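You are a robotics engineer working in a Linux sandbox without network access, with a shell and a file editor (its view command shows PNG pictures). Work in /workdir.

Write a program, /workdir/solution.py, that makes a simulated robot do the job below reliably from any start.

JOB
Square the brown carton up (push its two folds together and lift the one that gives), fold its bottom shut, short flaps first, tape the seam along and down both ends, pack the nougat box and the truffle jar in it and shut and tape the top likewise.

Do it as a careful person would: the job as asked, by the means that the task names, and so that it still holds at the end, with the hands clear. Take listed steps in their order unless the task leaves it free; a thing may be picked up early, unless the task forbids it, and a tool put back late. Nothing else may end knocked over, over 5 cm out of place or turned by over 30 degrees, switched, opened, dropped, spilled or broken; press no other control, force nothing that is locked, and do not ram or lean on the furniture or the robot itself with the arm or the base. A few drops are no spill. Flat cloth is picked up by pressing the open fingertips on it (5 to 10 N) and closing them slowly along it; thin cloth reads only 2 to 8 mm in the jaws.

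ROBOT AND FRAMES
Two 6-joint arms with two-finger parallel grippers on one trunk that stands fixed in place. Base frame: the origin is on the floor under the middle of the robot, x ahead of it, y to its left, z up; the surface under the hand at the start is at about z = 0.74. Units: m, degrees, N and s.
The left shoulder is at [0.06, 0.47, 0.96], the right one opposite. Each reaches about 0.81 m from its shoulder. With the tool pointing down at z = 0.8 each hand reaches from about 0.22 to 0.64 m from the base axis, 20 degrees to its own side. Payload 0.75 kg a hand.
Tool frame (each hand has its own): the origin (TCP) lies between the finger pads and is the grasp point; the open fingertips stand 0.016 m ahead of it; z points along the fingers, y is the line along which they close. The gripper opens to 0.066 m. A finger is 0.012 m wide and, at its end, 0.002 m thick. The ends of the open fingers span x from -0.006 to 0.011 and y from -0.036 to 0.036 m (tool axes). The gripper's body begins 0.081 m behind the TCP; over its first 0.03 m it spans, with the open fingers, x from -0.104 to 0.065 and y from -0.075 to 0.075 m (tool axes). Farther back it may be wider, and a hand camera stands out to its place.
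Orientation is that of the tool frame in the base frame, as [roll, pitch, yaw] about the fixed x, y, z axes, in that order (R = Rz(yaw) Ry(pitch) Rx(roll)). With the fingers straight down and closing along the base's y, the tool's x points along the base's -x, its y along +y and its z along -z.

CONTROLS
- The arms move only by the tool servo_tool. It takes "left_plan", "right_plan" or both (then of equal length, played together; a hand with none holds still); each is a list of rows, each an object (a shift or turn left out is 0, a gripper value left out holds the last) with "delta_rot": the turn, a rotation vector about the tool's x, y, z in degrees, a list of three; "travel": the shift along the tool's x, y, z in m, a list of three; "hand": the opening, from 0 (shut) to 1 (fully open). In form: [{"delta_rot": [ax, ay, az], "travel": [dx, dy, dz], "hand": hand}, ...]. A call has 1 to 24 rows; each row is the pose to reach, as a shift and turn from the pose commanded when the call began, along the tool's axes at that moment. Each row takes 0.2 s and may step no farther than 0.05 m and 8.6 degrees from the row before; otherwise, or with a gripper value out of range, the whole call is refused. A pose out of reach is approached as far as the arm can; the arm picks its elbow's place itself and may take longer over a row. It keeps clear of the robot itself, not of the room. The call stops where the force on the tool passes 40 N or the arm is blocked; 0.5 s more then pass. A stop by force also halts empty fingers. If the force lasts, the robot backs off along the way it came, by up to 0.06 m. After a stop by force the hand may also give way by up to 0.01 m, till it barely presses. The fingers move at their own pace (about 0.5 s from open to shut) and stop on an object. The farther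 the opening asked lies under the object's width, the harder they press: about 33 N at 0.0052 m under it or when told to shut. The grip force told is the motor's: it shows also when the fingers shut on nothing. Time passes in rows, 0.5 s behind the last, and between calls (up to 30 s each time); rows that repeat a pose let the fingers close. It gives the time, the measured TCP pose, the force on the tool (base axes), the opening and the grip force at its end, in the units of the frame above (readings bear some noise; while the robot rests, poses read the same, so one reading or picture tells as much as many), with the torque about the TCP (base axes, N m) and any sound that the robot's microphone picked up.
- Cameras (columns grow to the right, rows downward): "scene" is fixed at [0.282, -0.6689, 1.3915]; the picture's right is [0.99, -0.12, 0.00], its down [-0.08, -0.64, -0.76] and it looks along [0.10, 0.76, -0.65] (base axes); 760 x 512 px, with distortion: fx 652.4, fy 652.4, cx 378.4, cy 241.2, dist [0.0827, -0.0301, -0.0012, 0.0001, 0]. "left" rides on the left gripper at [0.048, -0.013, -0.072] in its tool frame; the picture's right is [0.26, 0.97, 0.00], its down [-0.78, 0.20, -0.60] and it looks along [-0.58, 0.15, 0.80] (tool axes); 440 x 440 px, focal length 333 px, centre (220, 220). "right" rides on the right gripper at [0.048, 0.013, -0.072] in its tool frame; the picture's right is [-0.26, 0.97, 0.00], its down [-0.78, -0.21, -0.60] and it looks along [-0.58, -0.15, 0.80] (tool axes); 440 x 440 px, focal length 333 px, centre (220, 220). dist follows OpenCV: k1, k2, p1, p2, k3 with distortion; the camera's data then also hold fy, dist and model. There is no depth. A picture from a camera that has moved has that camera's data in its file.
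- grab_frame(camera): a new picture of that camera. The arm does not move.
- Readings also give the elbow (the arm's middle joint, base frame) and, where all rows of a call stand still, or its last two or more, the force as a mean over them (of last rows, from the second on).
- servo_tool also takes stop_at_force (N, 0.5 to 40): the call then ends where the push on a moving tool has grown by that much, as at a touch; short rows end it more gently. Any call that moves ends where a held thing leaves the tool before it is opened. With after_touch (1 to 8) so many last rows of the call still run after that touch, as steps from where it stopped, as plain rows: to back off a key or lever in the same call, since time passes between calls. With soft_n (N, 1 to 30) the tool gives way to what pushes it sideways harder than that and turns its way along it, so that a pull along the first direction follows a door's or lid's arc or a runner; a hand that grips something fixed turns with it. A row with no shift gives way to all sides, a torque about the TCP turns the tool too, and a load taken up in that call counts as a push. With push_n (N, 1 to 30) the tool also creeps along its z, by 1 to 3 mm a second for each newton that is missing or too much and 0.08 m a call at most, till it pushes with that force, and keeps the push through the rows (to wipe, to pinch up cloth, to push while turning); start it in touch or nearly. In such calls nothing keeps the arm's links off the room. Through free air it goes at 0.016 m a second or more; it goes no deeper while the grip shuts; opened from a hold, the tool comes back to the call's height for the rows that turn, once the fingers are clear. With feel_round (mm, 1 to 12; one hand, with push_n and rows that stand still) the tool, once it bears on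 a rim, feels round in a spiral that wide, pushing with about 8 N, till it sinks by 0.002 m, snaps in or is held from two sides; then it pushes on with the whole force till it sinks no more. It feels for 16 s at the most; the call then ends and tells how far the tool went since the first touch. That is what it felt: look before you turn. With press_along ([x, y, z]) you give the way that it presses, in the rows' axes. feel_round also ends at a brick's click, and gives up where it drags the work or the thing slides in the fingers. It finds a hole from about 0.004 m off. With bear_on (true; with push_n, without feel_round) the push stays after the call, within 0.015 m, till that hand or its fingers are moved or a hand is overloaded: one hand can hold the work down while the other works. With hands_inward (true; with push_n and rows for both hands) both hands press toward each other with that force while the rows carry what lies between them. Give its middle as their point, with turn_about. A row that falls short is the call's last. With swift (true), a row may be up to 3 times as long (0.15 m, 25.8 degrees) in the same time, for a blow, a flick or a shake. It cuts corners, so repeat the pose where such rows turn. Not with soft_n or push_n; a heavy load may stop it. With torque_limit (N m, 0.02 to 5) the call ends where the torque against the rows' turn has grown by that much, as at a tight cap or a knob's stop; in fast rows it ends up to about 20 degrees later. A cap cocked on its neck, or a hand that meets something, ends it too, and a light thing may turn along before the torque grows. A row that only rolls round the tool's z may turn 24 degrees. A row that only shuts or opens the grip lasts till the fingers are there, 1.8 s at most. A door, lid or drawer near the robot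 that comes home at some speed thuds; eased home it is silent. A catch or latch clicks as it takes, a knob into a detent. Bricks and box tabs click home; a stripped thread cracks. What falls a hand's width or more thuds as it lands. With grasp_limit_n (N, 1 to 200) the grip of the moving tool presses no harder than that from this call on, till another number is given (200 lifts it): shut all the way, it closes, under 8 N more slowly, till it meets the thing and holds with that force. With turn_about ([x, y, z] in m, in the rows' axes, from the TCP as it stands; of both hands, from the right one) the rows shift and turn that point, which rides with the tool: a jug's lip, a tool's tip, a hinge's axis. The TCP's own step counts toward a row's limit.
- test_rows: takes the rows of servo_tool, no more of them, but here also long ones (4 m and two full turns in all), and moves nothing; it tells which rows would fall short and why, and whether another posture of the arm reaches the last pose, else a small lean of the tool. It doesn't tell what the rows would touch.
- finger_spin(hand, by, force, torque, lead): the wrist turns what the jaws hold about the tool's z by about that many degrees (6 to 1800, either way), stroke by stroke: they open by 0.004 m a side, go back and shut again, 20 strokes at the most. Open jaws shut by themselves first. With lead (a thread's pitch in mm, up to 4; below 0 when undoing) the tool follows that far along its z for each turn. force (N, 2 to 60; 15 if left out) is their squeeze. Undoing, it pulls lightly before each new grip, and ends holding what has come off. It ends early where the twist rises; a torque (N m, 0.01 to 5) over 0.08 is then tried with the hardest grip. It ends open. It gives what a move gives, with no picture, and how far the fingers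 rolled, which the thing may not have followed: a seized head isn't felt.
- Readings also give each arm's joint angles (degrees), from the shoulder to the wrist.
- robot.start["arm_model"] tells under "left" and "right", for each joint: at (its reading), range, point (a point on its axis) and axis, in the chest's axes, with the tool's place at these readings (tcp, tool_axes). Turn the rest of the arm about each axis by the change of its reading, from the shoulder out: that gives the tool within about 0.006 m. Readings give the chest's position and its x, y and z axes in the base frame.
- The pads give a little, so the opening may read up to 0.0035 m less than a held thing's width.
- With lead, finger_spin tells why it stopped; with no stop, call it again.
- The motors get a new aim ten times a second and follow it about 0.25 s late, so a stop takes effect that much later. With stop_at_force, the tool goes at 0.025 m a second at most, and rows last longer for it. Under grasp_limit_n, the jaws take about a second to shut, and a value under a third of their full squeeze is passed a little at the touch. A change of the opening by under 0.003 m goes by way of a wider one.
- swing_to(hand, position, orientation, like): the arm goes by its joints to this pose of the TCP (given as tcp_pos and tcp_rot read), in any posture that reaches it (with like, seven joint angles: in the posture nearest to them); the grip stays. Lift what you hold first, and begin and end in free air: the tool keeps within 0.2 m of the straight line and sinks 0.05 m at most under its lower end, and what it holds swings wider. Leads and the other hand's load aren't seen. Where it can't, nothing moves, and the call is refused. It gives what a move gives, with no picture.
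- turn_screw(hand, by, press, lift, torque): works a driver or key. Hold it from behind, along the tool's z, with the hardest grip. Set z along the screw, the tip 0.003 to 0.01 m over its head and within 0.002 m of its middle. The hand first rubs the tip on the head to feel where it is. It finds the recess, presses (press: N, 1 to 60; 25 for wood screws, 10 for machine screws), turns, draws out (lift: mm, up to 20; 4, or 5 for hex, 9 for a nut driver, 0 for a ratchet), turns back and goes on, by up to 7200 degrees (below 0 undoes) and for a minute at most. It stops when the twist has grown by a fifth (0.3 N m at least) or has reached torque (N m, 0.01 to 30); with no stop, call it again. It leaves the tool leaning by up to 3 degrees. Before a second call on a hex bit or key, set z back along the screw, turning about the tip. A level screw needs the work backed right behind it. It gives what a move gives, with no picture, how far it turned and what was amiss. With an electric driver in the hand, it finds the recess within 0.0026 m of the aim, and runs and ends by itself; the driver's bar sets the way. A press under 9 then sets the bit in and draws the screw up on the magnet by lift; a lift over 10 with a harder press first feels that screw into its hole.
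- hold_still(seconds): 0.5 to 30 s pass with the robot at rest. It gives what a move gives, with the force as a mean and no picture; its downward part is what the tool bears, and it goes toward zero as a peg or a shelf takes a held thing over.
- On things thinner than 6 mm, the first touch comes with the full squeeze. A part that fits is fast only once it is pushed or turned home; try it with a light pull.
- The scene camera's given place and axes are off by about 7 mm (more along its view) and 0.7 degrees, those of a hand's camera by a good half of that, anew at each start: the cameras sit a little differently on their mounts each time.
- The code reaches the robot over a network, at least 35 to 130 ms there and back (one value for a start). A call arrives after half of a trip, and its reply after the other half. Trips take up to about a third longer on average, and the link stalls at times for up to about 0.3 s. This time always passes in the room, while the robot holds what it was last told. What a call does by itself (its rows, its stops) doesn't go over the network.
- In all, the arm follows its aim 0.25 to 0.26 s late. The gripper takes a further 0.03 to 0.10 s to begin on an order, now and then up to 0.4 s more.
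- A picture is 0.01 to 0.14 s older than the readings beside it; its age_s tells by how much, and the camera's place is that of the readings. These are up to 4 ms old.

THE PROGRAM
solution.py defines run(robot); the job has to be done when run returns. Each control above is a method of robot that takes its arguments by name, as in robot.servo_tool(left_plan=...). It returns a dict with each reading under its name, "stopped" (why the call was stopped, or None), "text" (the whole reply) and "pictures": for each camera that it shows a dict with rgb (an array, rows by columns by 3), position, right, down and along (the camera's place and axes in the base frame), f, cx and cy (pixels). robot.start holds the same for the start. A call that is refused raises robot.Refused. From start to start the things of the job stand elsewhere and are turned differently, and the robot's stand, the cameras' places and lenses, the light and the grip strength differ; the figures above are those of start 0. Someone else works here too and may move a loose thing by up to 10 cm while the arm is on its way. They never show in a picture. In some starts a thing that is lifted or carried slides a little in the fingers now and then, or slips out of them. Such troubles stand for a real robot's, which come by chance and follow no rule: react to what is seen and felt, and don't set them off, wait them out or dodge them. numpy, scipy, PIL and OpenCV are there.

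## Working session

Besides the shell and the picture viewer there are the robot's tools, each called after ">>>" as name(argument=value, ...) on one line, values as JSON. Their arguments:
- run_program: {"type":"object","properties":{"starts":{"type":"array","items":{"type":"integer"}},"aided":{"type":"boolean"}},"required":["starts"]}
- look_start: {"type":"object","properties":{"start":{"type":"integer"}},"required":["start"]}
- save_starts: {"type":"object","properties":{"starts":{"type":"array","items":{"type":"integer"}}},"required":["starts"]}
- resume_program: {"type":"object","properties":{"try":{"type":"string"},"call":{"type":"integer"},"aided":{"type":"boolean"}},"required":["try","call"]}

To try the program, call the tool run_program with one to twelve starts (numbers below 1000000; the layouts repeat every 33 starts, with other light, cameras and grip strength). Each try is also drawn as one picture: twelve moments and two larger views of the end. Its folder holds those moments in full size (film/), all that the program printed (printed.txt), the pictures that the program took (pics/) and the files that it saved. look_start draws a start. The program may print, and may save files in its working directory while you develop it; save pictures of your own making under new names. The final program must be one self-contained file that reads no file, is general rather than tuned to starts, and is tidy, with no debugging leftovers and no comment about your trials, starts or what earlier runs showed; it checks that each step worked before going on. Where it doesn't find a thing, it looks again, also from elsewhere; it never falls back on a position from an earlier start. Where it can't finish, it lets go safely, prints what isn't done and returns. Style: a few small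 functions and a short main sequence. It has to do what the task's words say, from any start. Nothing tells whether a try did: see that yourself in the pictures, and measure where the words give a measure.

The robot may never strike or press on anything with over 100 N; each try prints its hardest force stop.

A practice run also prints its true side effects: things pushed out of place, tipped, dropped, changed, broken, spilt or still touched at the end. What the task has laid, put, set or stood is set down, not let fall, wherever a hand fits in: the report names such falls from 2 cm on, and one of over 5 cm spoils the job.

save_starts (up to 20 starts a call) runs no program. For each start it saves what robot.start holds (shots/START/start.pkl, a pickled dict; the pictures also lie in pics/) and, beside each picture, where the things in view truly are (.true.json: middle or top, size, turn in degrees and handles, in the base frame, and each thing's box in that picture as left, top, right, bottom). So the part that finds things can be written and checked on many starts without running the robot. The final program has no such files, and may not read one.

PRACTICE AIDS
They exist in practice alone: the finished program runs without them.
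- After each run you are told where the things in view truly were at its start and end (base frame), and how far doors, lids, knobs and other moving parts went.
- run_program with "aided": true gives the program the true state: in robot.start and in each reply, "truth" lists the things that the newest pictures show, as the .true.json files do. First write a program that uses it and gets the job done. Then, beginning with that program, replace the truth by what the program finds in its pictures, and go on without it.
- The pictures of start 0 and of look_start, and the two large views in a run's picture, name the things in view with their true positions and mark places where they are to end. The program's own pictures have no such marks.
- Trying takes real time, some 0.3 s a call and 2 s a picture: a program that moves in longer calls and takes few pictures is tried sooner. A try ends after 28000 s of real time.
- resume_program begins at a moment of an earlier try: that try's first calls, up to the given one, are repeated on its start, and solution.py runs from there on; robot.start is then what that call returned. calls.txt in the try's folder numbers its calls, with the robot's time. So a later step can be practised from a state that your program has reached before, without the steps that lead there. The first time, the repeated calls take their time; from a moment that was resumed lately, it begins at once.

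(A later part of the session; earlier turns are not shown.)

View /workdir/view/a.jpg

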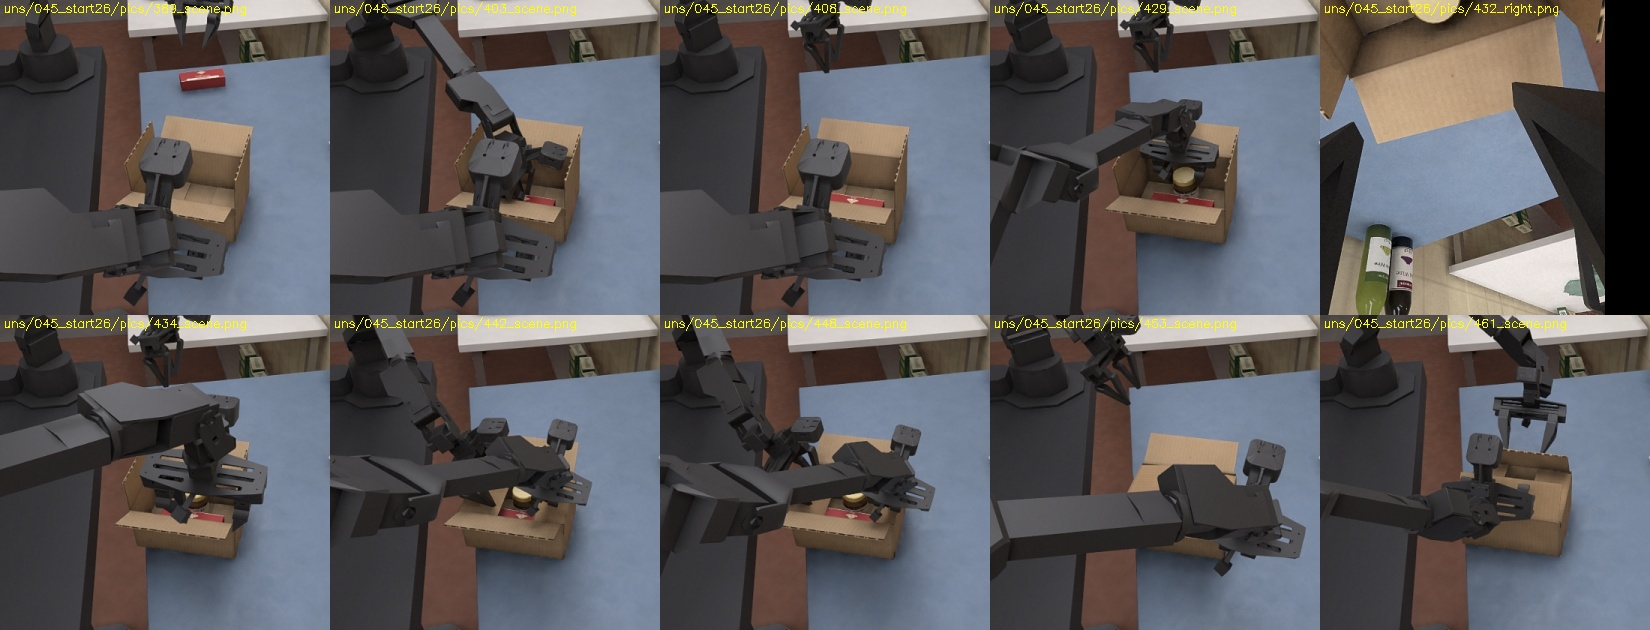

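```bash
cd /workdir && ls && cat src/base0.py
```

```text
exp
pics
runs
shots
solution.py
src
start0
tools
view
import numpy as np, cv2, pickle, json
from scipy.spatial.transform import Rotation as Rot
TABLE = 0.74
def unit(v):
    v = np.asarray(v, float); return v / np.linalg.norm(v)
def rot(axis, deg): return Rot.from_rotvec(unit(axis) * np.radians(deg)).as_matrix()
def pose(p, R):
    T = np.eye(4); T[:3, :3] = R; T[:3, 3] = p; return T
def aim(z, x=None, y=None):
    z = unit(z)
    if x is not None:
        y = unit(np.cross(z, x)); x = np.cross(y, z)
    else:
        x = unit(np.cross(y, z)); y = np.cross(z, x)
    return np.column_stack([x, y, z])
def blend(A, B, s):
    w = Rot.from_matrix(A[:3, :3].T @ B[:3, :3]).as_rotvec()
    return pose(A[:3, 3] + s * (B[:3, 3] - A[:3, 3]), A[:3, :3] @ Rot.from_rotvec(s * w).as_matrix())
def apart(A, B):
    return np.linalg.norm(A[:3, 3] - B[:3, 3]), np.degrees(Rot.from_matrix(A[:3, :3].T @ B[:3, :3]).magnitude())
X, Y, Z = np.eye(3)
class Bot:
    def __init__(s, robot):
        s.r = robot; s.last = robot.start; s.log = []
        s.cmd = {h: s.read(h) for h in ('left', 'right')}
        s.n = 0
    def read(s, h):
        return pose(s.last[h + '_tcp_pos'], Rot.from_euler('xyz', s.last[h + '_tcp_rot'], degrees=True).as_matrix())
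    def keep(s, rep, kind):
        s.n += 1
        if 'left_tcp_pos' in rep: s.last = rep
        d = {k: v for k, v in rep.items() if k != 'pictures'}
        d['pictures'] = {c: dict(p) for c, p in rep.get('pictures', {}).items()} if kind == 'grab' else {}
        d['kind'] = kind; d['cmd'] = {h: T.copy() for h, T in s.cmd.items()}; d['n'] = s.n
        s.log.append(d); return rep
    def save(s): pickle.dump(s.log, open('log.pkl', 'wb'))
    def grab(s, cam): return s.keep(s.r.grab_frame(camera=cam), 'grab')
    def swing(s, h, T, like=None):
        kw = {} if like is None else {'like': list(map(float, like))}
        rep = s.r.swing_to(hand=h, position=T[:3, 3].tolist(), orientation=Rot.from_matrix(T[:3, :3]).as_euler('xyz', degrees=True).tolist(), **kw)
        s.cmd[h] = T.copy(); return s.keep(rep, 'swing')
    def move(s, left=None, right=None, v=0.15, w=40, grip=None, **kw):
        paths = {h: ([p] if isinstance(p, np.ndarray) else list(p)) for h, p in (('left', left), ('right', right)) if p is not None}
        grip = grip or {}
        for h in grip: paths.setdefault(h, [s.cmd[h]])
        n = max(map(len, paths.values()))
        for h in paths: paths[h] = [s.cmd[h]] + paths[h] + [paths[h][-1]] * (n - len(paths[h]))
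        cost = [max(1e-3, *[max(apart(p[i], p[i + 1])[0] / (v * .2), apart(p[i], p[i + 1])[1] / (w * .2)) for p in paths.values()]) for i in range(n)]
        cum = np.r_[0, np.cumsum(cost)]; m = int(np.ceil(cum[-1]))
        us = np.interp(np.linspace(0, cum[-1], m + 1)[1:], cum, np.arange(n + 1))
        rows = {h: [blend(p[min(int(u), n - 1)], p[min(int(u), n - 1) + 1], u - min(int(u), n - 1)) for u in us] for h, p in paths.items()}
        for i in range(0, m, 24):
            plan = {}
            for h in rows:
                inv = np.linalg.inv(s.cmd[h]); out = []
                for T in rows[h][i:i + 24]:
                    D = inv @ T
                    r = {'travel': D[:3, 3].tolist(), 'delta_rot': Rot.from_matrix(D[:3, :3]).as_rotvec(degrees=True).tolist()}
                    if h in grip: r['hand'] = grip[h]
                    out.append(r)
                plan[h + '_plan'] = out
            rep = s.r.servo_tool(**plan, **kw)
            for h in rows: s.cmd[h] = rows[h][i:i + 24][-1]
            s.keep(rep, 'move')
            if rep['stopped']:
                print('STOPPED', s.n, rep['stopped'])
                for h in rows: s.cmd[h] = s.read(h)
                if 'stop_at_force' not in kw: s.grab('scene'); s.show('stop'); raise ValueError('stopped')
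                break
        return rep
    def show(s, tag, hands=('left', 'right')):
        for h in hands:
            T = s.read(h); C = s.cmd[h]
            print(f"#{s.n} {tag} {h[0]} p", np.round(T[:3, 3], 4), 'dp', np.round(1000 * (T[:3, 3] - C[:3, 3]), 1), 'dr', np.round(Rot.from_matrix(T[:3, :3] @ C[:3, :3].T).as_rotvec(degrees=True), 1), 'F', s.last[h + '_contact_force'], 'gap', s.last[h + '_finger_gap'])
def things(rep): return {t['name']: t for t in (rep['truth']['things'] if isinstance(rep['truth'], dict) else rep['truth'])}
SH = {'left': np.array([0.06, 0.47, 0.96]), 'right': np.array([0.06, -0.47, 0.96])}
SG = {'left': np.array([-1, 1, 1, -1, 1, -1.]), 'right': np.ones(6)}
LIM = np.array([[-175, 175], [-104, 70], [2, 178], [-175, 175], [-105, 126], [-175, 175.]])
def chain(h, q):
    q = np.asarray(q) * SG[h]
    R0 = rot(Z, q[0]); R1 = R0 @ rot(Y, q[1]); R2 = R1 @ rot(Y, q[2]); R3 = R2 @ rot(Z, q[3]); R4 = R3 @ rot(Y, q[4]); R5 = R4 @ rot(Z, q[5])
    e = SH[h] + R1 @ [0.06, 0, 0.3]; w = e + 0.3 * R2[:, 2]
    pts = np.array([SH[h], SH[h], e, w, w, w]); ax = np.array([Z, R0[:, 1], R0[:, 1], R2[:, 2], R3[:, 1], R4[:, 2]]) * SG[h][:, None]
    return pose(w + 0.1997 * R5[:, 2], R5), pts, ax
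def fk(h, q): return chain(h, q)[0]
def iks(h, T):
    w = T[:3, 3] - 0.1997 * T[:3, 2] - SH[h]; d = np.linalg.norm(w); a = np.hypot(0.06, 0.3)
    if d > a + 0.3 - 1e-4 or d < 0.1: return []
    q0 = np.degrees(np.arctan2(w[1], w[0])); t = np.degrees(np.arctan2(np.hypot(w[0], w[1]), w[2]))
    up = t - np.degrees(np.arccos((a * a + d * d - .09) / (2 * a * d))); fo = t + np.degrees(np.arccos((.09 + d * d - a * a) / (.6 * d)))
    q1 = up - np.degrees(np.arctan2(.06, .3)); M = (rot(Z, q0) @ rot(Y, fo)).T @ T[:3, :3]
    out = []
    for s in (1, -1):
        wr = np.degrees([np.arctan2(s * M[1, 2], s * M[0, 2]), s * np.arccos(np.clip(M[2, 2], -1, 1)), np.arctan2(s * M[2, 1], -s * M[2, 0])])
        out.append(np.r_[q0, q1, fo - q1, wr] * SG[h])
    return out
def margin(q): return min((q - LIM[:, 0]).min(), (LIM[:, 1] - q).min())
def q6(rep, h): return np.delete(np.array(rep[h + '_joint angles']), 2)
def q7(q): return np.insert(q, 2, 0)
def ik(h, T, near, m=2):
    c = [q for q in iks(h, T) if margin(q) > m]
    return min(c, key=lambda q: np.abs(q - near).sum()) if c else None
CAMP = {'left': np.array([0.048, -0.013, -0.072]), 'right': np.array([0.048, 0.013, -0.072])}
CAMA = {'left': unit([-0.58, 0.15, 0.80]), 'right': unit([-0.58, -0.15, 0.80])}
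import builtins
_out = open('out.txt', 'w') if __name__ != '__main__' else None
def say(*a): builtins.print(*a, file=_out, flush=True)
if _out: print = say
def state(b, tag=''):
    T = things(b.log[-1]); o = []
    for n, t in T.items():
        if 'now' in t:
            w = n.split()[2:]
            if w[-1] == 'wall':
                if not any(x[0] == 'a' for x in o): o.append('a=%.1f' % (180 - t['now'] if w[0] == 'back' else t['now']))
            elif abs(t['now']) > 1: o.append('%s%s=%d' % (w[1][0].upper(), w[0][0], t['now']))
    c = T.get('brown carton'); g = T.get('red tape gun')
    print(f"#{b.n} t={b.last['t']:.0f}", tag, ' '.join(sorted(o)), c and (c['centre'], c['yaw'], c['tilt']), b.last.get('heard', ''))
def check(b, h, path):
    q = q6(b.last, h); A = b.cmd[h]
    for B in ([path] if isinstance(path, np.ndarray) else path):
        d, a = apart(A, B)
        for s in np.linspace(0, 1, 2 + int(max(d / .02, a / 4)))[1:]:
            n = ik(h, blend(A, B, s), q, 0.5)
            if n is None or np.abs(n - q).max() > 40: raise RuntimeError(f'unreachable {h} {np.round(blend(A, B, s)[:3, 3], 3)} {np.round(q)} {np.round(iks(h, blend(A, B, s)))}')
            q = n
        A = B
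_mv = Bot.move
def _move(s, left=None, right=None, **kw):
    for h, p in (('left', left), ('right', right)):
        if p is not None: check(s, h, p)
    return _mv(s, left, right, **kw)
Bot.move = _move
def go(b, h, T):
    try: b.move(**{h: T})
    except RuntimeError: b.swing(h, T, q7(ik(h, T, np.array([0, 0, 90, 0, 60, 0]))))
def sh(T, d):
    return pose(T[:3, 3] + d, T[:3, :3])
def tip(p, R, off=(0, 0, 0.016)): return pose(np.asarray(p) - R @ off, R)
DOWN = aim(-Z, -X)
KJ = np.array([70, 250, 220, 55, 100, 15.])
def loaded(h, T, F, near):
    q = ik(h, T, near, -5); _, pt, ax = chain(h, q)
    return fk(h, q + np.degrees(np.cross(ax, T[:3, 3] - pt) @ F / KJ))
def ld(b, h, T, F): return loaded(h, T, np.asarray(F, float), q6(b.last, h))
def alpha(b):
    T = things(b.log[-1]); return next((t['now'] if 'back' not in n else 180 - t['now'] for n, t in T.items() if 'wall' in n), -1)
def resync(b):
    for h in ('left', 'right'): b.swing(h, sh(b.read(h), 0.01 * Z), b.last[h + '_joint angles'])
def settle(b, tol=0.001, n=4, v=0.06, **goal):
    b.move(v=v, **goal)
    for i in range(n):
        e = {h: goal[h][:3, 3] - b.read(h)[:3, 3] for h in goal}
        e = {h: d for h, d in e.items() if np.linalg.norm(d * [.4, .4, 1]) > tol}
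        if not e: break
        b.move(**{h: sh(b.cmd[h], np.clip(d * 0.8, -.006, .006)) for h, d in e.items()})
def touch(b, **start):
    b.move(**start); z = {}
    e0 = {h: b.read(h)[2, 3] - b.cmd[h][2, 3] for h in start}
    for i in range(12):
        todo = [h for h in start if h not in z]
        if not todo: break
        b.move(**{h: sh(b.cmd[h], -0.003 * Z) for h in todo})
        for h in todo:
            e = b.read(h)[2, 3] - b.cmd[h][2, 3]
            if i < 1: e0[h] = e
            elif e - e0[h] > 0.003: z[h] = b.read(h)[2, 3] - start[h][2, 3]
    b.move(**start)
    return z
def restore(b, run, n=-1):
    L = pickle.load(open(f'/workdir/runs/{run}/log.pkl', 'rb'))
    b.cmd = L[n if n < 0 else n - 1]['cmd']; b.show('restored')
def look(h, target, frm, up=Z):
    d = unit(np.asarray(target) - frm); A = aim(CAMA[h], X); B = aim(d, up)
    R = B @ A.T; return pose(np.asarray(frm) - R @ CAMP[h], R)
def gunstate(b, tag=''):
    g = things(b.log[-1]).get('red tape gun')
    if not g: print(tag, 'gun unseen'); return
    T = np.linalg.inv(b.read('right')); c = (T @ np.r_[g['centre'], 1])[:3]; h = (T @ np.r_[g['handles'][0], 1])[:3]; d = c - h
    print(f'#{b.n}', tag, 'gun', g['centre'], g['yaw'], g['tilt'], 'inhand h', np.round(h * 1000), 'dir', np.round(np.degrees([np.arctan2(d[1], -d[0]), np.arctan2(d[2], -d[0])]), 1), 'gap', b.last['right_finger_gap'], 'F', b.last['right_contact_force'], 'M', b.last['right_wrist_torque'], b.last.get('heard', ''))
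def hold(b, t=0.5): return b.keep(b.r.hold_still(seconds=t), 'h')
WALLS = ['front', 'right', 'back', 'left']
def walls(alpha):
    d = 0.14 * np.array([np.cos(np.radians(alpha)), np.sin(np.radians(alpha)), 0])
    C = np.array([-0.1 * X - d / 2, 0.1 * X - d / 2, 0.1 * X + d / 2, -0.1 * X + d / 2]); out = []
    for i in range(4):
        a, c = C[i], C[(i + 1) % 4]; e = unit(c - a); n = np.cross(e, Z)
        out.append(((a + c) / 2 + 0.0015 * n, e, n, (0.0505, 0.047)[i % 2]))
    return out
def truepose(b, look=True):
    T = things(b.log[-1]); a = alpha(b)
    if a < 0: a = getattr(b, 'alpha', 90)
    b.alpha = a; P = []; Q = []
    for w, (m, e, n, h) in zip(WALLS, walls(a)):
        for name, key, p in ((f'brown carton {w} wall' if w != 'front' else 'brown carton', 'centre', m), (f'brown carton {w} bottom flap', 'pivot', m + h * Z), (f'brown carton {w} top flap', 'pivot', m - h * Z)):
            if name in T: P.append(p); Q.append(T[name][key])
    if len(P) < 4 and look: b.grab('scene'); return truepose(b, False)
    P = np.array(P); Q = np.array(Q); R, e = Rot.align_vectors(Q - Q.mean(0), P - P.mean(0)); R = R.as_matrix()
    if e / np.sqrt(len(P)) > 0.002: print('pose residual', e / np.sqrt(len(P)), len(P))
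    return pose(Q.mean(0) - R @ P.mean(0), R), a
def about(p, R): return pose(p - R @ p, R)
def pt(T, p): return T[:3, :3] @ p + T[:3, 3]
def tumble(b, goal, F=6, gamma=45, e0=55):
    C, a = truepose(b); W = walls(a); R = C[:3, :3]
    il = int(np.argmax([(R @ w[2])[1] for w in W])); P = {}
    k = unit(R @ (W[il][0] - W[(il + 2) % 4][0])); fwd = np.cross(k, Z)
    for h, i in (('left', il), ('right', (il + 2) % 4)):
        n = R @ W[i][2]; e = rot(k, e0) @ -fwd; e = unit(e - n * (e @ n))
        Rt = aim(-n * np.cos(np.radians(gamma)) - e * np.sin(np.radians(gamma)), n)
        P[h] = tip(pt(C, W[i][0]) + 0.0015 * n, Rt, (-0.006, 0, 0.016))
    sg = {'left': 1, 'right': -1}
    for h in P: go(b, h, sh(P[h], sg[h] * k * 0.03 + 0.08 * Z))
    b.move(grip={'left': .7, 'right': .7}, **{h: sh(P[h], sg[h] * k * 0.03) for h in P})
    b.move(v=0.04, **{h: ld(b, h, P[h], -sg[h] * k * F) for h in P}); b.show('pressed'); state(b); b.grab('scene')
    paths = {h: [] for h in P}; c0 = C[:3, 3]
    corners = np.array([m + s * e * (0.1, 0.07)[i % 2] + z * Z * (hh + 0.071) for i, (m, e, n, hh) in enumerate(W) for s in (-1, 1) for z in (-1, 1)]) @ R.T
    for s, lift in [(0, .02)] + [(s, .025) for s in np.linspace(.1, 1, 10)] + [(1, 0)]:
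        Q = rot(k, 90 * s); c = c0 + s * (np.r_[goal, 0] - c0); c[2] = TABLE - (corners @ Q.T)[:, 2].min() + lift
        for h in P: paths[h].append(ld(b, h, sh(about(c0, Q) @ P[h], c - c0), -sg[h] * k * F))
    for i, j in ((0, 1), (1, 6), (6, 11), (11, 12)):
        b.move(v=0.08, w=25, **{h: paths[h][i:j] for h in P}); state(b, f'turn {j}'); b.show('')
        if j in (6, 12): b.grab('scene')
    b.move(v=0.05, **{h: sh(b.cmd[h], sg[h] * k * 0.05) for h in P}); state(b, 'released')
    b.move(**{h: sh(b.cmd[h], sg[h] * k * 0.03 + 0.15 * Z) for h in P}); b.grab('scene'); state(b, 'clear')
def run(robot):
    b = Bot(robot)
    try: main(b)
    except Exception:
        import traceback; print(traceback.format_exc()[-700:])
    finally: b.save()
def corners(a, closed=False):
    return np.array([m + s * e * (0.1, 0.07)[i % 2] + 0.0015 * n + z * Z * (hh + (0.003 if closed and z > 0 else 0.071)) for i, (m, e, n, hh) in enumerate(walls(a)) for s in (-1, 1) for z in (-1, 1)])
def standup(b, h, goal, end=1):
    C, a = truepose(b); W = walls(a); R = C[:3, :3]
    m, e, n, hh = max(W, key=lambda w: (R @ w[2])[2]); out = R @ Z * end; k = unit(np.cross(out, Z)); side = k * np.sign(k[1]) * (1 if h == 'left' else -1)
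    P = pose(pt(C, m + end * Z * (hh + 0.071 - 0.012)) + 0.015 * side, aim(-out - side, side))
    b.move(grip={h: 0.7}); go(b, h, sh(P, 0.05 * out + 0.1 * Z)); b.move(**{h: sh(P, 0.05 * out)}); settle(b, .002, **{h: P}); b.move(grip={h: 0}); b.show('pinch', [h]); state(b); b.grab('scene')
    c0 = C[:3, 3]; K = corners(a, end < 0) @ R.T; path = []
    for s in np.linspace(0, 1, 13)[1:]:
        Q = rot(k, 90 * s); c = c0 + s * (np.r_[goal, 0] - c0); c[2] = TABLE - (K @ Q.T)[:, 2].min() + 0.008 * np.sin(np.pi * s)
        path.append(sh(about(c0, Q) @ P, c - c0))
    for i in range(0, 12, 4):
        b.move(v=0.08, w=25, **{h: path[i:i + 4]}); state(b, f'turn {i}'); b.show('', [h]); b.grab('scene')
    b.move(grip={h: .7}); state(b, 'released')
    b.move(**{h: sh(b.cmd[h], 0.08 * Z)}); b.grab('scene'); state(b, 'clear')
def rot(axis, deg): return cv2.Rodrigues(unit(axis) * np.radians(deg))[0]
def dense(P):
    out = [P[0]]
    for A, B in zip(P, P[1:]):
        d, a = apart(A, B); out += [blend(A, B, s) for s in np.linspace(0, 1, 2 + int(max(d / .02, a / 5)))[1:]]
    return out
def ease(h, P):
    Q = [iks(h, T) for T in dense(P)]
    if not all(Q): return -999
    Q = np.array([q[0] for q in Q])
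    if len(Q) > 1 and np.abs(np.diff(Q, axis=0)).max() > 60: return -500
    return min(min(margin(q), q[4] - 8, q[2] - 25) for q in Q)
def best(h, f, options):
    S = [ease(h, f(o)) for o in options]; o = options[int(np.argmax(S))]; print('best', h, o, round(max(S))); return f(o)
def jpath(b, h, T):
    q0 = ik(h, b.cmd[h], q6(b.last, h), -3); q1 = iks(h, T)[0]
    if q0[4] < 0: b.swing(h, b.cmd[h], q7(iks(h, b.cmd[h])[0])); q0 = iks(h, b.cmd[h])[0]
    out = []
    for s in np.linspace(0, 1, 3 + int(np.abs(q1 - q0).max() / 6))[1:]:
        P = fk(h, q0 + s * (q1 - q0)); z = b.cmd[h][2, 3] * (1 - s) + s * T[2, 3]
        out.append(P if P[2, 3] > z or not iks(h, sh(P, (z - P[2, 3]) * Z)) else sh(P, (z - P[2, 3]) * Z))
    return out
def go(b, h, T):
    if q6(b.last, h)[4] > 0 and ease(h, [b.cmd[h], T]) > 0: b.move(**{h: T}, v=.22)
    else: _mv(b, **{h: jpath(b, h, T)}, v=.22)
def standup(b, h, goal, end=1):
    C, a = truepose(b); W = walls(a); R = C[:3, :3]
    m, e, n, hh = max(W, key=lambda w: (R @ w[2])[2]); out = R @ Z * end; k = unit(np.cross(out, Z)); side = k * np.sign(k[1]) * (1 if h == 'left' else -1)
    c0 = C[:3, 3]; K = corners(a, end < 0) @ R.T
    def plan(o):
        P = pose(pt(C, m + end * Z * (hh + 0.071 - 0.012)) + 0.015 * side, aim(-out - side * np.tan(np.radians(o[0])), side * o[1])); path = [sh(P, 0.05 * out + 0.1 * Z), sh(P, 0.05 * out), P]
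        for s in np.linspace(0, 1, 13)[1:]:
            Q = rot(k, 90 * s); c = c0 + s * (np.r_[goal, 0] - c0); c[2] = TABLE - (K @ Q.T)[:, 2].min() + 0.008 * np.sin(np.pi * s)
            path.append(sh(about(c0, Q) @ P, c - c0))
        return path
    path = best(h, plan, [(t, s) for t in range(0, 55, 5) for s in (1, -1) if t < 40 or s > 0])
    b.move(grip={h: 0.7}); go(b, h, path[0]); b.move(**{h: path[1]}); settle(b, .002, **{h: path[2]}); b.move(grip={h: 0}); b.show('pinch', [h]); state(b); b.grab('scene')
    for i in range(3, 15, 4):
        b.move(v=0.08, w=25, **{h: path[i:i + 4]}); state(b, f'turn {i}'); b.show('', [h]); b.grab('scene')
    b.move(grip={h: .7}); state(b, 'released')
    b.move(**{h: sh(b.cmd[h], -0.05 * b.cmd[h][:3, 2])}); b.grab('scene'); state(b, 'clear')
def hinge(C, a, toward):
    R = C[:3, :3]; m, e, n, hh = max(walls(a), key=lambda w: (R @ w[2]) @ toward)
    return pt(C, m) + hh * Z, unit((R @ n) * [1, 1, 0])
def onflap(H, n, f, r, off=0.003):
    f = np.radians(f); return H + r * (Z * np.cos(f) - n * np.sin(f)) + off * (n * np.cos(f) + Z * np.sin(f))
def lean(n, t): return aim(-Z - n * np.tan(np.radians(t)), n)
def rel(b, dirs):
    C, a = truepose(b); o = []
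    for h, d in dirs.items():
        H, n = hinge(C, a, d[1]); v = pt(b.read(h), [0, 0, .016]) - H; o.append(np.round([1000 * v @ x for x in (np.cross(Z, n), n, Z)] + [1000 * (b.read(h) - b.cmd[h])[:3, 3] @ x for x in (n, Z)]).astype(int).tolist())
    return o
def wrap(a, p=360): return (a + p / 2) % p - p / 2
def heading(v): return np.degrees(np.arctan2(v[1], v[0]))
def shift(b, h, goal, yaw):
    C, a = truepose(b); R = C[:3, :3]; c0 = C[:3, 3]; turn = wrap(yaw - heading(R[:, 0]), 180)
    def plan(o):
        H, n = hinge(C, a, R[:, 1] * o[0]); e = np.cross(Z, n) * o[1]
        P = pose(H + 0.059 * Z, aim(-Z - e * np.tan(np.radians(o[2])), e)); path = [sh(P, .05 * Z), P]
        for s in np.linspace(0, 1, 7): path.append(sh(about(c0, rot(Z, turn * s)) @ P, s * np.r_[goal - c0[:2], 0] + .004 * Z))
        return path + [sh(path[-1], -.004 * Z), sh(path[-1], .05 * Z)]
    path = best(h, plan, [(i, j, t) for i in (1, -1) for j in (1, -1) for t in (-15, 0, 15)])
    b.move(grip={h: .7}); go(b, h, path[0]); b.move(**{h: path[1]}, v=.08); b.move(grip={h: 0}); b.move(**{h: path[2:-1]}, v=.1); b.move(grip={h: .7}); b.move(**{h: path[-1]}); state(b, 'shifted')
def shift(b, h, goal, yaw):
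    C, a = truepose(b); R = C[:3, :3]; c0 = C[:3, 3]; t0 = wrap(yaw - heading(R[:, 0]), 180)
    def plan(o):
        H, n = hinge(C, a, R[:, 1] * o[0]); e = np.cross(Z, n) * o[1]
        P = pose(H + 0.059 * Z + e * 0.04, aim(-Z - e * np.tan(np.radians(o[2])), e)); path = [sh(P, .05 * Z), P]
        for s in np.linspace(0, 1, 7): path.append(sh(about(c0, rot(Z, o[3] * s)) @ P, s * np.r_[goal - c0[:2], 0] + .004 * Z))
        return path + [sh(path[-1], -.004 * Z), sh(path[-1], .05 * Z)]
    path = best(h, plan, [(i, j, t, u) for i in (1, -1) for j in (1, -1) for t in (0, 20, 35) for u in (t0, t0 - 180 * np.sign(t0)) if abs(u) < 125])
    b.move(grip={h: .7}); go(b, h, path[0]); b.move(**{h: path[1]}, v=.08); b.move(grip={h: 0}); b.move(**{h: path[2:-1]}, v=.1); b.move(grip={h: .7}); b.move(**{h: path[-1]}); state(b, 'shifted')
def flap_pose(b, h, HN, f, r, tilt, F=0, off=.003):
    H, n = HN[h]
    return ld(b, h, tip(onflap(H, n, f, r, off), lean(n, tilt), (np.interp(f, [0, 90], [-.006, .006]), 0, .016)), -F * onflap(0, n, f, 0, 1))
def inhand(b):
    g = things(b.log[-1])['red tape gun']; T = b.read('right'); c = np.array(g['centre']); h = np.array(g['handles'][0])
    R = Rot.align_vectors([unit(c - h), T[:3, 1]], [unit([0.0935, 0.0175, 0]), Y], weights=[np.inf, 1])[0].as_matrix()
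    G = pose(h + R @ [0.236, -0.034, 0], R); return np.linalg.inv(G) @ T
_init = Bot.__init__
def _init2(s, robot):
    if 'left_tcp_pos' not in robot.start: robot.start = robot.hold_still(seconds=.5)
    _init(s, robot)
Bot.__init__ = _init2
```

```bash
cd /workdir && cat exp/lib1.py && cat exp/e21.py
```

```text
def inhand(b):
    g = things(b.log[-1])['red tape gun']; T = b.read('right'); c = np.array(g['centre']); h = np.array(g['handles'][0])
    R = Rot.align_vectors([unit(c - h), -T[:3, 1]], [unit([0.0935, 0.0175, 0]), Y], weights=[np.inf, 1])[0].as_matrix()
    G = pose(h + R @ [0.236, -0.034, 0], R); return np.linalg.inv(G) @ T
def gs(b, c, s, tag=''):
    if 'red tape gun' not in things(b.log[-1]): print(tag, 'unseen'); return
    H = inhand(b); G = b.read('right') @ np.linalg.inv(H); n = np.cross(Z, -s); v = G[:3, 3] - c; C, a = truepose(b, False)
    print(f'#{b.n}', tag, 'roller', np.round([1000 * v @ k for k in (-s, n, Z)]), 'th %.0f yaw %.0f beta %.0f a %.0f' % (np.degrees(np.arctan2(-G[2, 0], G[:3, 0] @ -s)), np.degrees(np.arcsin(G[:3, 0] @ n)), np.degrees(np.arcsin(H[0, 2])), H[0, 3] * 1000), 'gap', b.last['right_finger_gap'], 'F', np.round([np.array(b.last['right_contact_force']) @ k for k in (-s, n, Z)]), 'Mn %.2f' % (np.array(b.last['right_wrist_torque']) @ n), 'box', np.round([1000 * (C[:3, 3] - c) @ k for k in (-s, n, Z)]), '%.0f' % heading(C[:3, 0]), b.last.get('heard', ''))
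def longflaps(b, f0=0):
    b.grab('scene'); C, a = truepose(b)
    HN = {'left': hinge(C, a, Y), 'right': hinge(C, a, -Y)}
    P = lambda h, *a: flap_pose(b, h, HN, *a)
    b.move(grip={'left': 1, 'right': 1})
    for h in HN: go(b, h, sh(P(h, f0, .055, 60, 0, .025), .08 * Z + .03 * HN[h][1]))
    b.move(**{h: sh(P(h, f0, .055, 60, 0, .025), .03 * HN[h][1]) for h in HN})
    b.move(**{h: P(h, f0, .055, 60, 0, .025) for h in HN})
    b.move(v=.05, **{h: [P(h, x, .055, 60, np.clip(x / 10, 0, 5)) for x in np.linspace(f0 - 10, 90, 12)] for h in HN}); state(b, 'long'); hold(b, 4)
    b.move(v=.05, **{h: [P(h, x, .055, 60) for x in (70, 50, 30)] for h in HN}); b.move(**{h: sh(b.cmd[h], .08 * Z + .05 * HN[h][1]) for h in HN}); state(b, 'let go')
def takegun(b):
    b.grab('scene'); g = things(b.log[-1]).get('red tape gun', {'handles': [[.4, -.449, .769]], 'yaw': 10})
    Rg = rot(Z, g['yaw']); G = pose(np.array(g['handles'][0]) + Rg @ [0.236, -0.034, 0], Rg)
    H = pose([-0.19, 0.034, 0.0], rot(Z, -7 - g['yaw']) @ rot(Y, -15) @ DOWN @ rot(Z, 180))
    b.move(grip={'right': .7}); go(b, 'right', sh(G @ H, 0.15 * Z)); settle(b, .003, right=sh(G @ H, 0.04 * Z)); settle(b, .002, right=G @ H)
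    b.move(grip={'right': 0}); hold(b); b.move(right=sh(G @ H, 0.17 * Z), v=0.08); b.grab('right'); hold(b); return inhand(b)
def tape(b, H):
    b.grab('scene'); C, a = truepose(b); c = C[:3, 3] + .052 * Z; n = hinge(C, a, Y)[1]; s = np.cross(Z, n); B = rot(Z, heading(-s))
    gun = lambda x, z, th, F=(0, 0): ld(b, 'right', pose(c - s * x + z * Z, B @ rot(Y, th) @ rot(X, 90)) @ H, -s * F[0] + Z * (F[1] + 3))
    def seq(*rows):
        for x, z, th, F, pic in rows:
            b.move(right=gun(x, z, th, F), v=.04, w=20); gs(b, c, s, f'{x} {z} {th} {F}')
            if pic: b.grab('scene')
    go(b, 'right', sh(gun(.14, .03, 60), -.15 * n)); b.move(right=sh(gun(.15, -.04, 85), -.12 * n))
    L = lambda z, F=0: ld(b, 'left', tip(c + .065 * s + z * Z, lean(s, 55), (.008, 0, .016)), -F * Z)
    b.move(grip={'left': 1}); go(b, 'left', L(.09)); settle(b, left=L(.05))
    for f in (50, 60, 70, 80, 90):
        r = .054; b.move(left=L(r * np.cos(np.radians(f)), (f - 40) / 50 * 16), grip={'left': (2 * (.0715 - r * np.sin(np.radians(f)))) / .066}, v=.04)
    b.move(right=gun(.15, -.04, 85)); b.grab('scene'); state(b)
    seq((.125, -.045, 98, (0, 0), 0), (.098, -.04, 98, (-4, 0), 0), (.098, .0, 98, (-4, 2), 0), (.105, .025, 95, (-1, 3), 0), (.08, .025, 80, (0, 3), 0), (.07, .012, 70, (0, -5), 0), (.02, .012, 70, (-1, -6), 0))
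    b.move(left=sh(b.cmd['left'], .06 * Z), grip={'left': 1})
    L = lambda z, F=0: ld(b, 'left', tip(c + .058 * n + z * Z, lean(n, 50), (.008, 0, .016)), -F * Z)
    b.move(left=sh(b.cmd['left'], .09 * n)); go(b, 'left', sh(L(.04), .02 * n)); settle(b, left=L(.01)); b.move(left=L(0, 16), v=.04); state(b); print('RESUME', b.n)
    seq((-.04, .012, 55, (-1, -6), 0), (-.095, .012, 38, (-1, -6), 1), (-.125, .012, 35, (0, 0), 0), (-.12, -.008, 35, (0, 0), 1), (-.10, -.008, 35, (4, 0), 0), (-.10, -.03, 35, (4, -2), 0), (-.10, -.055, 35, (4, -2), 1), (-.105, -.055, 50, (4, 0), 0), (-.105, -.055, 65, (4, 0), 1), (-.11, -.055, 80, (4, 0), 1), (-.15, -.045, 80, (0, 0), 1))
    state(b); b.move(left=sh(b.cmd['left'], .08 * Z)); b.move(right=sh(b.cmd['right'], .1 * Z)); b.move(right=sh(b.cmd['right'], [.1, -.3, 0])); b.grab('scene')
    go(b, 'left', look('left', c + .1 * s - .03 * Z, c + .2 * s + .12 * n + .12 * Z, -Z)); b.grab('left'); state(b)
def putgun(b, yaw=-7):
    hold(b); H = inhand(b); beta = np.degrees(np.arcsin(H[0, 2])); Rg = rot(Z, yaw); G = pose(np.array([.489, -.416, .769]) + Rg @ [0.1425, -0.0515, 0], Rg)
    Rt = Rg @ rot(Y, -18) @ DOWN @ rot(Z, 180); piv = pt(G, [.012, 0, -.029])
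    P = [pose(pt(about(piv, rot(Rg[:, 1], t)) @ G, H[:3, 3]), Rt) for t in np.linspace(beta - 18, 0, 6)]
    A = b.cmd['right']
    for u in np.linspace(0, 1, 9)[1:]: b.move(right=blend(A, sh(P[0], .06 * Z), u)); gunstate(b)
    b.move(right=P[0], v=.06); b.move(right=P[1:] + [sh(P[-1], .004 * Z)], v=.05); b.grab('right'); hold(b); gunstate(b, 'down'); b.show('', ['right'])
    b.move(grip={'right': .7}); b.move(right=sh(b.cmd['right'], .15 * Z)); gunstate(b, 'left')
def tumble(b, goal, F=6, gamma=45, e0=45):
    b.grab('scene'); C, a = truepose(b); W = walls(a); R = C[:3, :3]
    il = int(np.argmax([(R @ w[2])[1] for w in W])); P = {}
    k = unit(R @ (W[il][0] - W[(il + 2) % 4][0])); fwd = np.cross(k, Z)
    for h, i in (('left', il), ('right', (il + 2) % 4)):
        n = R @ W[i][2]; e = rot(k, e0) @ -fwd; e = unit(e - n * (e @ n))
        Rt = aim(-n * np.cos(np.radians(gamma)) - e * np.sin(np.radians(gamma)), n)
        P[h] = tip(pt(C, W[i][0] - .01 * Z) + 0.0015 * n, Rt, (-0.006, 0, 0.016))
    sg = {'left': 1, 'right': -1}; paths = {h: [] for h in P}; c0 = C[:3, 3]; K = corners(a, True) @ R.T
    for s, lift in [(0, .02)] + [(s, .025) for s in np.linspace(.1, 1, 10)] + [(1, 0)]:
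        Q = rot(k, 90 * s); c = c0 + s * (np.r_[goal, 0] - c0); c[2] = TABLE - (K @ Q.T)[:, 2].min() + lift
        for h in P: paths[h].append(sh(about(c0, Q) @ P[h], c - c0))
    for h in P: print(h, ease(h, paths[h]), np.round(iks(h, paths[h][0])[:1]), np.round(iks(h, paths[h][-1])[:1]))
    paths = {h: [ld(b, h, T, -sg[h] * k * F) for T in paths[h]] for h in P}
    for h in P: go(b, h, sh(P[h], sg[h] * k * 0.05 + 0.1 * Z))
    b.move(grip={'left': .7, 'right': .7}, **{h: sh(P[h], sg[h] * k * 0.03) for h in P})
    b.move(v=0.04, **{h: ld(b, h, P[h], -sg[h] * k * F) for h in P}); b.show('pressed'); state(b); b.grab('scene')
    for i, j in ((0, 1), (1, 6), (6, 11), (11, 12)):
        b.move(v=0.08, w=25, **{h: paths[h][i:j] for h in P}); state(b, f'turn {j}')
        if j in (6, 12): b.grab('scene')
    b.move(v=0.05, **{h: sh(b.cmd[h], sg[h] * k * 0.05) for h in P}); state(b, 'released')
    b.move(**{h: sh(b.cmd[h], sg[h] * k * 0.03 + 0.1 * Z) for h in P}); state(b, 'clear')
def flip(b, goal, F=6):
    b.grab('scene'); C, a = truepose(b); c0 = C[:3, 3]; k = hinge(C, a, Y)[1]; N = {'left': k, 'right': -k}
    def plan(h, o):
        n = N[h]; out = []
        for s in np.linspace(0, 1, 19):
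            Q = rot(k, -180 * s); R = Q @ rot(k, o[1]) @ aim(-n, Z * o[0]) @ rot(Y, -o[0] * 25 * np.cos(np.pi * s))
            low = min((Q @ (np.cross(k, Z) * x + Z * z))[2] for x in (-.103, .103) for z in (-.0915, .082))
            out.append(tip(np.r_[c0[:2] + s * (goal - c0[:2]), TABLE - low + .025] + n * .0735, R, (0, 0, .016)))
        a, e = sh(out[0], -.025 * Z), sh(out[-1], -.025 * Z)
        return [sh(a, n * .04 + .06 * Z), sh(a, n * .03), a] + out + [e, sh(e, n * .04), sh(e, n * .05 + .06 * Z)]
    P = {h: best(h, lambda o: plan(h, o), [(c, r) for c in (1, -1) for r in (-20, -10, 0, 10, 20)]) for h in N}
    b.move(grip={'left': .7, 'right': .7})
    for h in P: go(b, h, P[h][0])
    settle(b, .003, **{h: P[h][1] for h in P})
    for i, j in ((2, 3), (3, 4), (4, 13), (13, 22), (22, 23)):
        b.move(v=.05 if j - i == 1 else .1, **{h: [ld(b, h, T, -N[h] * F) for T in P[h][i:j]] for h in P}); state(b, f'turn {j}'); b.grab('scene')
    b.move(v=0.05, **{h: P[h][-2] for h in P}); state(b, 'released'); b.move(**{h: P[h][-1] for h in P})
def flare(b):
    b.grab('scene'); C, a = truepose(b); HN = {'left': hinge(C, a, Y), 'right': hinge(C, a, -Y)}
    def P(h, f, F=0, r=.055, off=-.003):
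        H, n = HN[h]; return ld(b, h, tip(onflap(H, n, f, r, off), lean(n, 35) @ rot(Z, 180 * (h == 'left')), (.002, 0, .016)), F * onflap(0, n, f, 0, 1))
    for h in HN: b.move(**{h: sh(b.cmd[h], .1 * Z)}); go(b, h, sh(P(h, 0, 0, .13), .02 * HN[h][1]))
    b.move(**{h: P(h, 0, 0, .095, -.028) for h in HN}); settle(b, .002, **{h: P(h, 0, 0, .058, -.028) for h in HN}); f0 = 0
    for f in (-30, -60, -90, -110):
        b.move(v=.05, **{h: [P(h, x, 4) for x in np.linspace(f0, f, 5)[1:]] for h in HN}); f0 = f; state(b, f'f {f} {rel(b, HN)}')
        if f == -90: b.grab('scene')
    hold(b, 4); b.move(v=.05, **{h: [P(h, x) for x in (-90, -70, -50, -30)] for h in HN}); b.move(**{h: sh(b.cmd[h], .08 * Z) for h in HN}); state(b); b.grab('scene')
def carry(b, h, A, B, op):
    b.move(grip={h: 1}); go(b, h, sh(A, .1 * Z)); settle(b, .002, **{h: sh(A, .04 * Z)}); settle(b, .002, **{h: A}); b.move(grip={h: 0}); b.show('got', [h])
    b.move(**{h: sh(A, (.99 - A[2, 3]) * Z)}); go(b, h, sh(B, (.99 - B[2, 3]) * Z)); settle(b, .002, **{h: sh(B, .05 * Z)}); settle(b, .002, n=2, **{h: B}); b.show('put', [h]); state(b); b.grab('scene')
    b.move(grip={h: op}); b.move(**{h: sh(b.cmd[h], .2 * Z)}, v=.1); b.grab(h); b.move(**{h: sh(b.cmd[h], [0, .25 if h == 'left' else -.25, 0])})
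def where(b):
    b.grab('scene'); C, a = truepose(b); T = things(b.log[-1]); print([(n, np.round(1000 * pt(np.linalg.inv(C), np.array(T[n]['centre']))), T[n]['tilt']) for n in ('nougat box', 'truffle jar') if n in T])
def main(b):
    restore(b, '044_start26', 20); b.move(left=sh(b.cmd['left'], [0, .2, 0]), right=sh(b.cmd['right'], [0, -.2, 0])); b.grab('scene'); C, a = truepose(b); c = C[:3, 3] * [1, 1, 0]
    n = hinge(C, a, Y)[1]; s = np.cross(Z, n)
    carry(b, 'left', pose([.451, .496, .769], lean(rot(Z, -178) @ X, 12)), pose(c - .027 * n + .779 * Z, rot(s, 8) @ lean(s, 12)), .9)
    b.grab('scene'); C, a = truepose(b); c = C[:3, 3] * [1, 1, 0]
    carry(b, 'right', pose([.332, -.545, .802], lean(-X, 12)), pose(c + .033 * n + .807 * Z, lean(-n, 12)), 1)
    where(b); print('RESUME', b.n); C, a = truepose(b)
    HN = {'left': hinge(C, a, -X), 'right': hinge(C, a, X)}
    R = {'left': lean(s, 32), 'right': rot(n, 10) @ lean(-n, 30)}
    def P(h, f, r, F=0, off=.003):
        H, m = HN[h]
        return ld(b, h, tip(onflap(H, m, f, r, off), R[h], (np.interp(f, [0, 90], [-.006 * (h == 'left'), .006]), 0, .016)), -F * onflap(0, m, f, 0, 1))
    b.move(grip={'left': 1, 'right': 0})
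    for h in HN: go(b, h, P(h, 0, .11, 0, .025))
    b.move(**{h: P(h, 0, .055, 0, .02) for h in HN}); f0 = 0
    for f in (50, 100, 115):
        b.move(v=.05, **{h: [P(h, x, .052, 4) for x in np.linspace(f0, f, 8)] for h in HN}); f0 = f; state(b, f'f {f} {rel(b, HN)}')
    b.grab('scene'); b.move(v=.05, **{h: [P(h, x, .052) for x in (90, 70, 50, 40)] for h in HN}); b.move(**{h: sh(P(h, 60, .028), .012 * Z) for h in HN}); f0 = 60
    for f, t, F in ((100, 0, 4), (140, 6, 8), (100, 0, 2), (70, 0, 0)):
        b.move(v=.05, **{h: [P(h, x, .028, F) for x in np.linspace(f0, f, 8)[1:]] for h in HN}); f0 = f; state(b, f'f {f} {rel(b, HN)}')
        if t: hold(b, t); b.grab('scene')
    b.move(**{h: sh(b.cmd[h], .08 * Z) for h in HN}); b.move(left=sh(b.cmd['left'], [0, .2, 0]), right=sh(b.cmd['right'], [0, -.2, 0])); state(b); where(b); print('RESUME', b.n)
    longflaps(b, -55); b.grab('scene')
```

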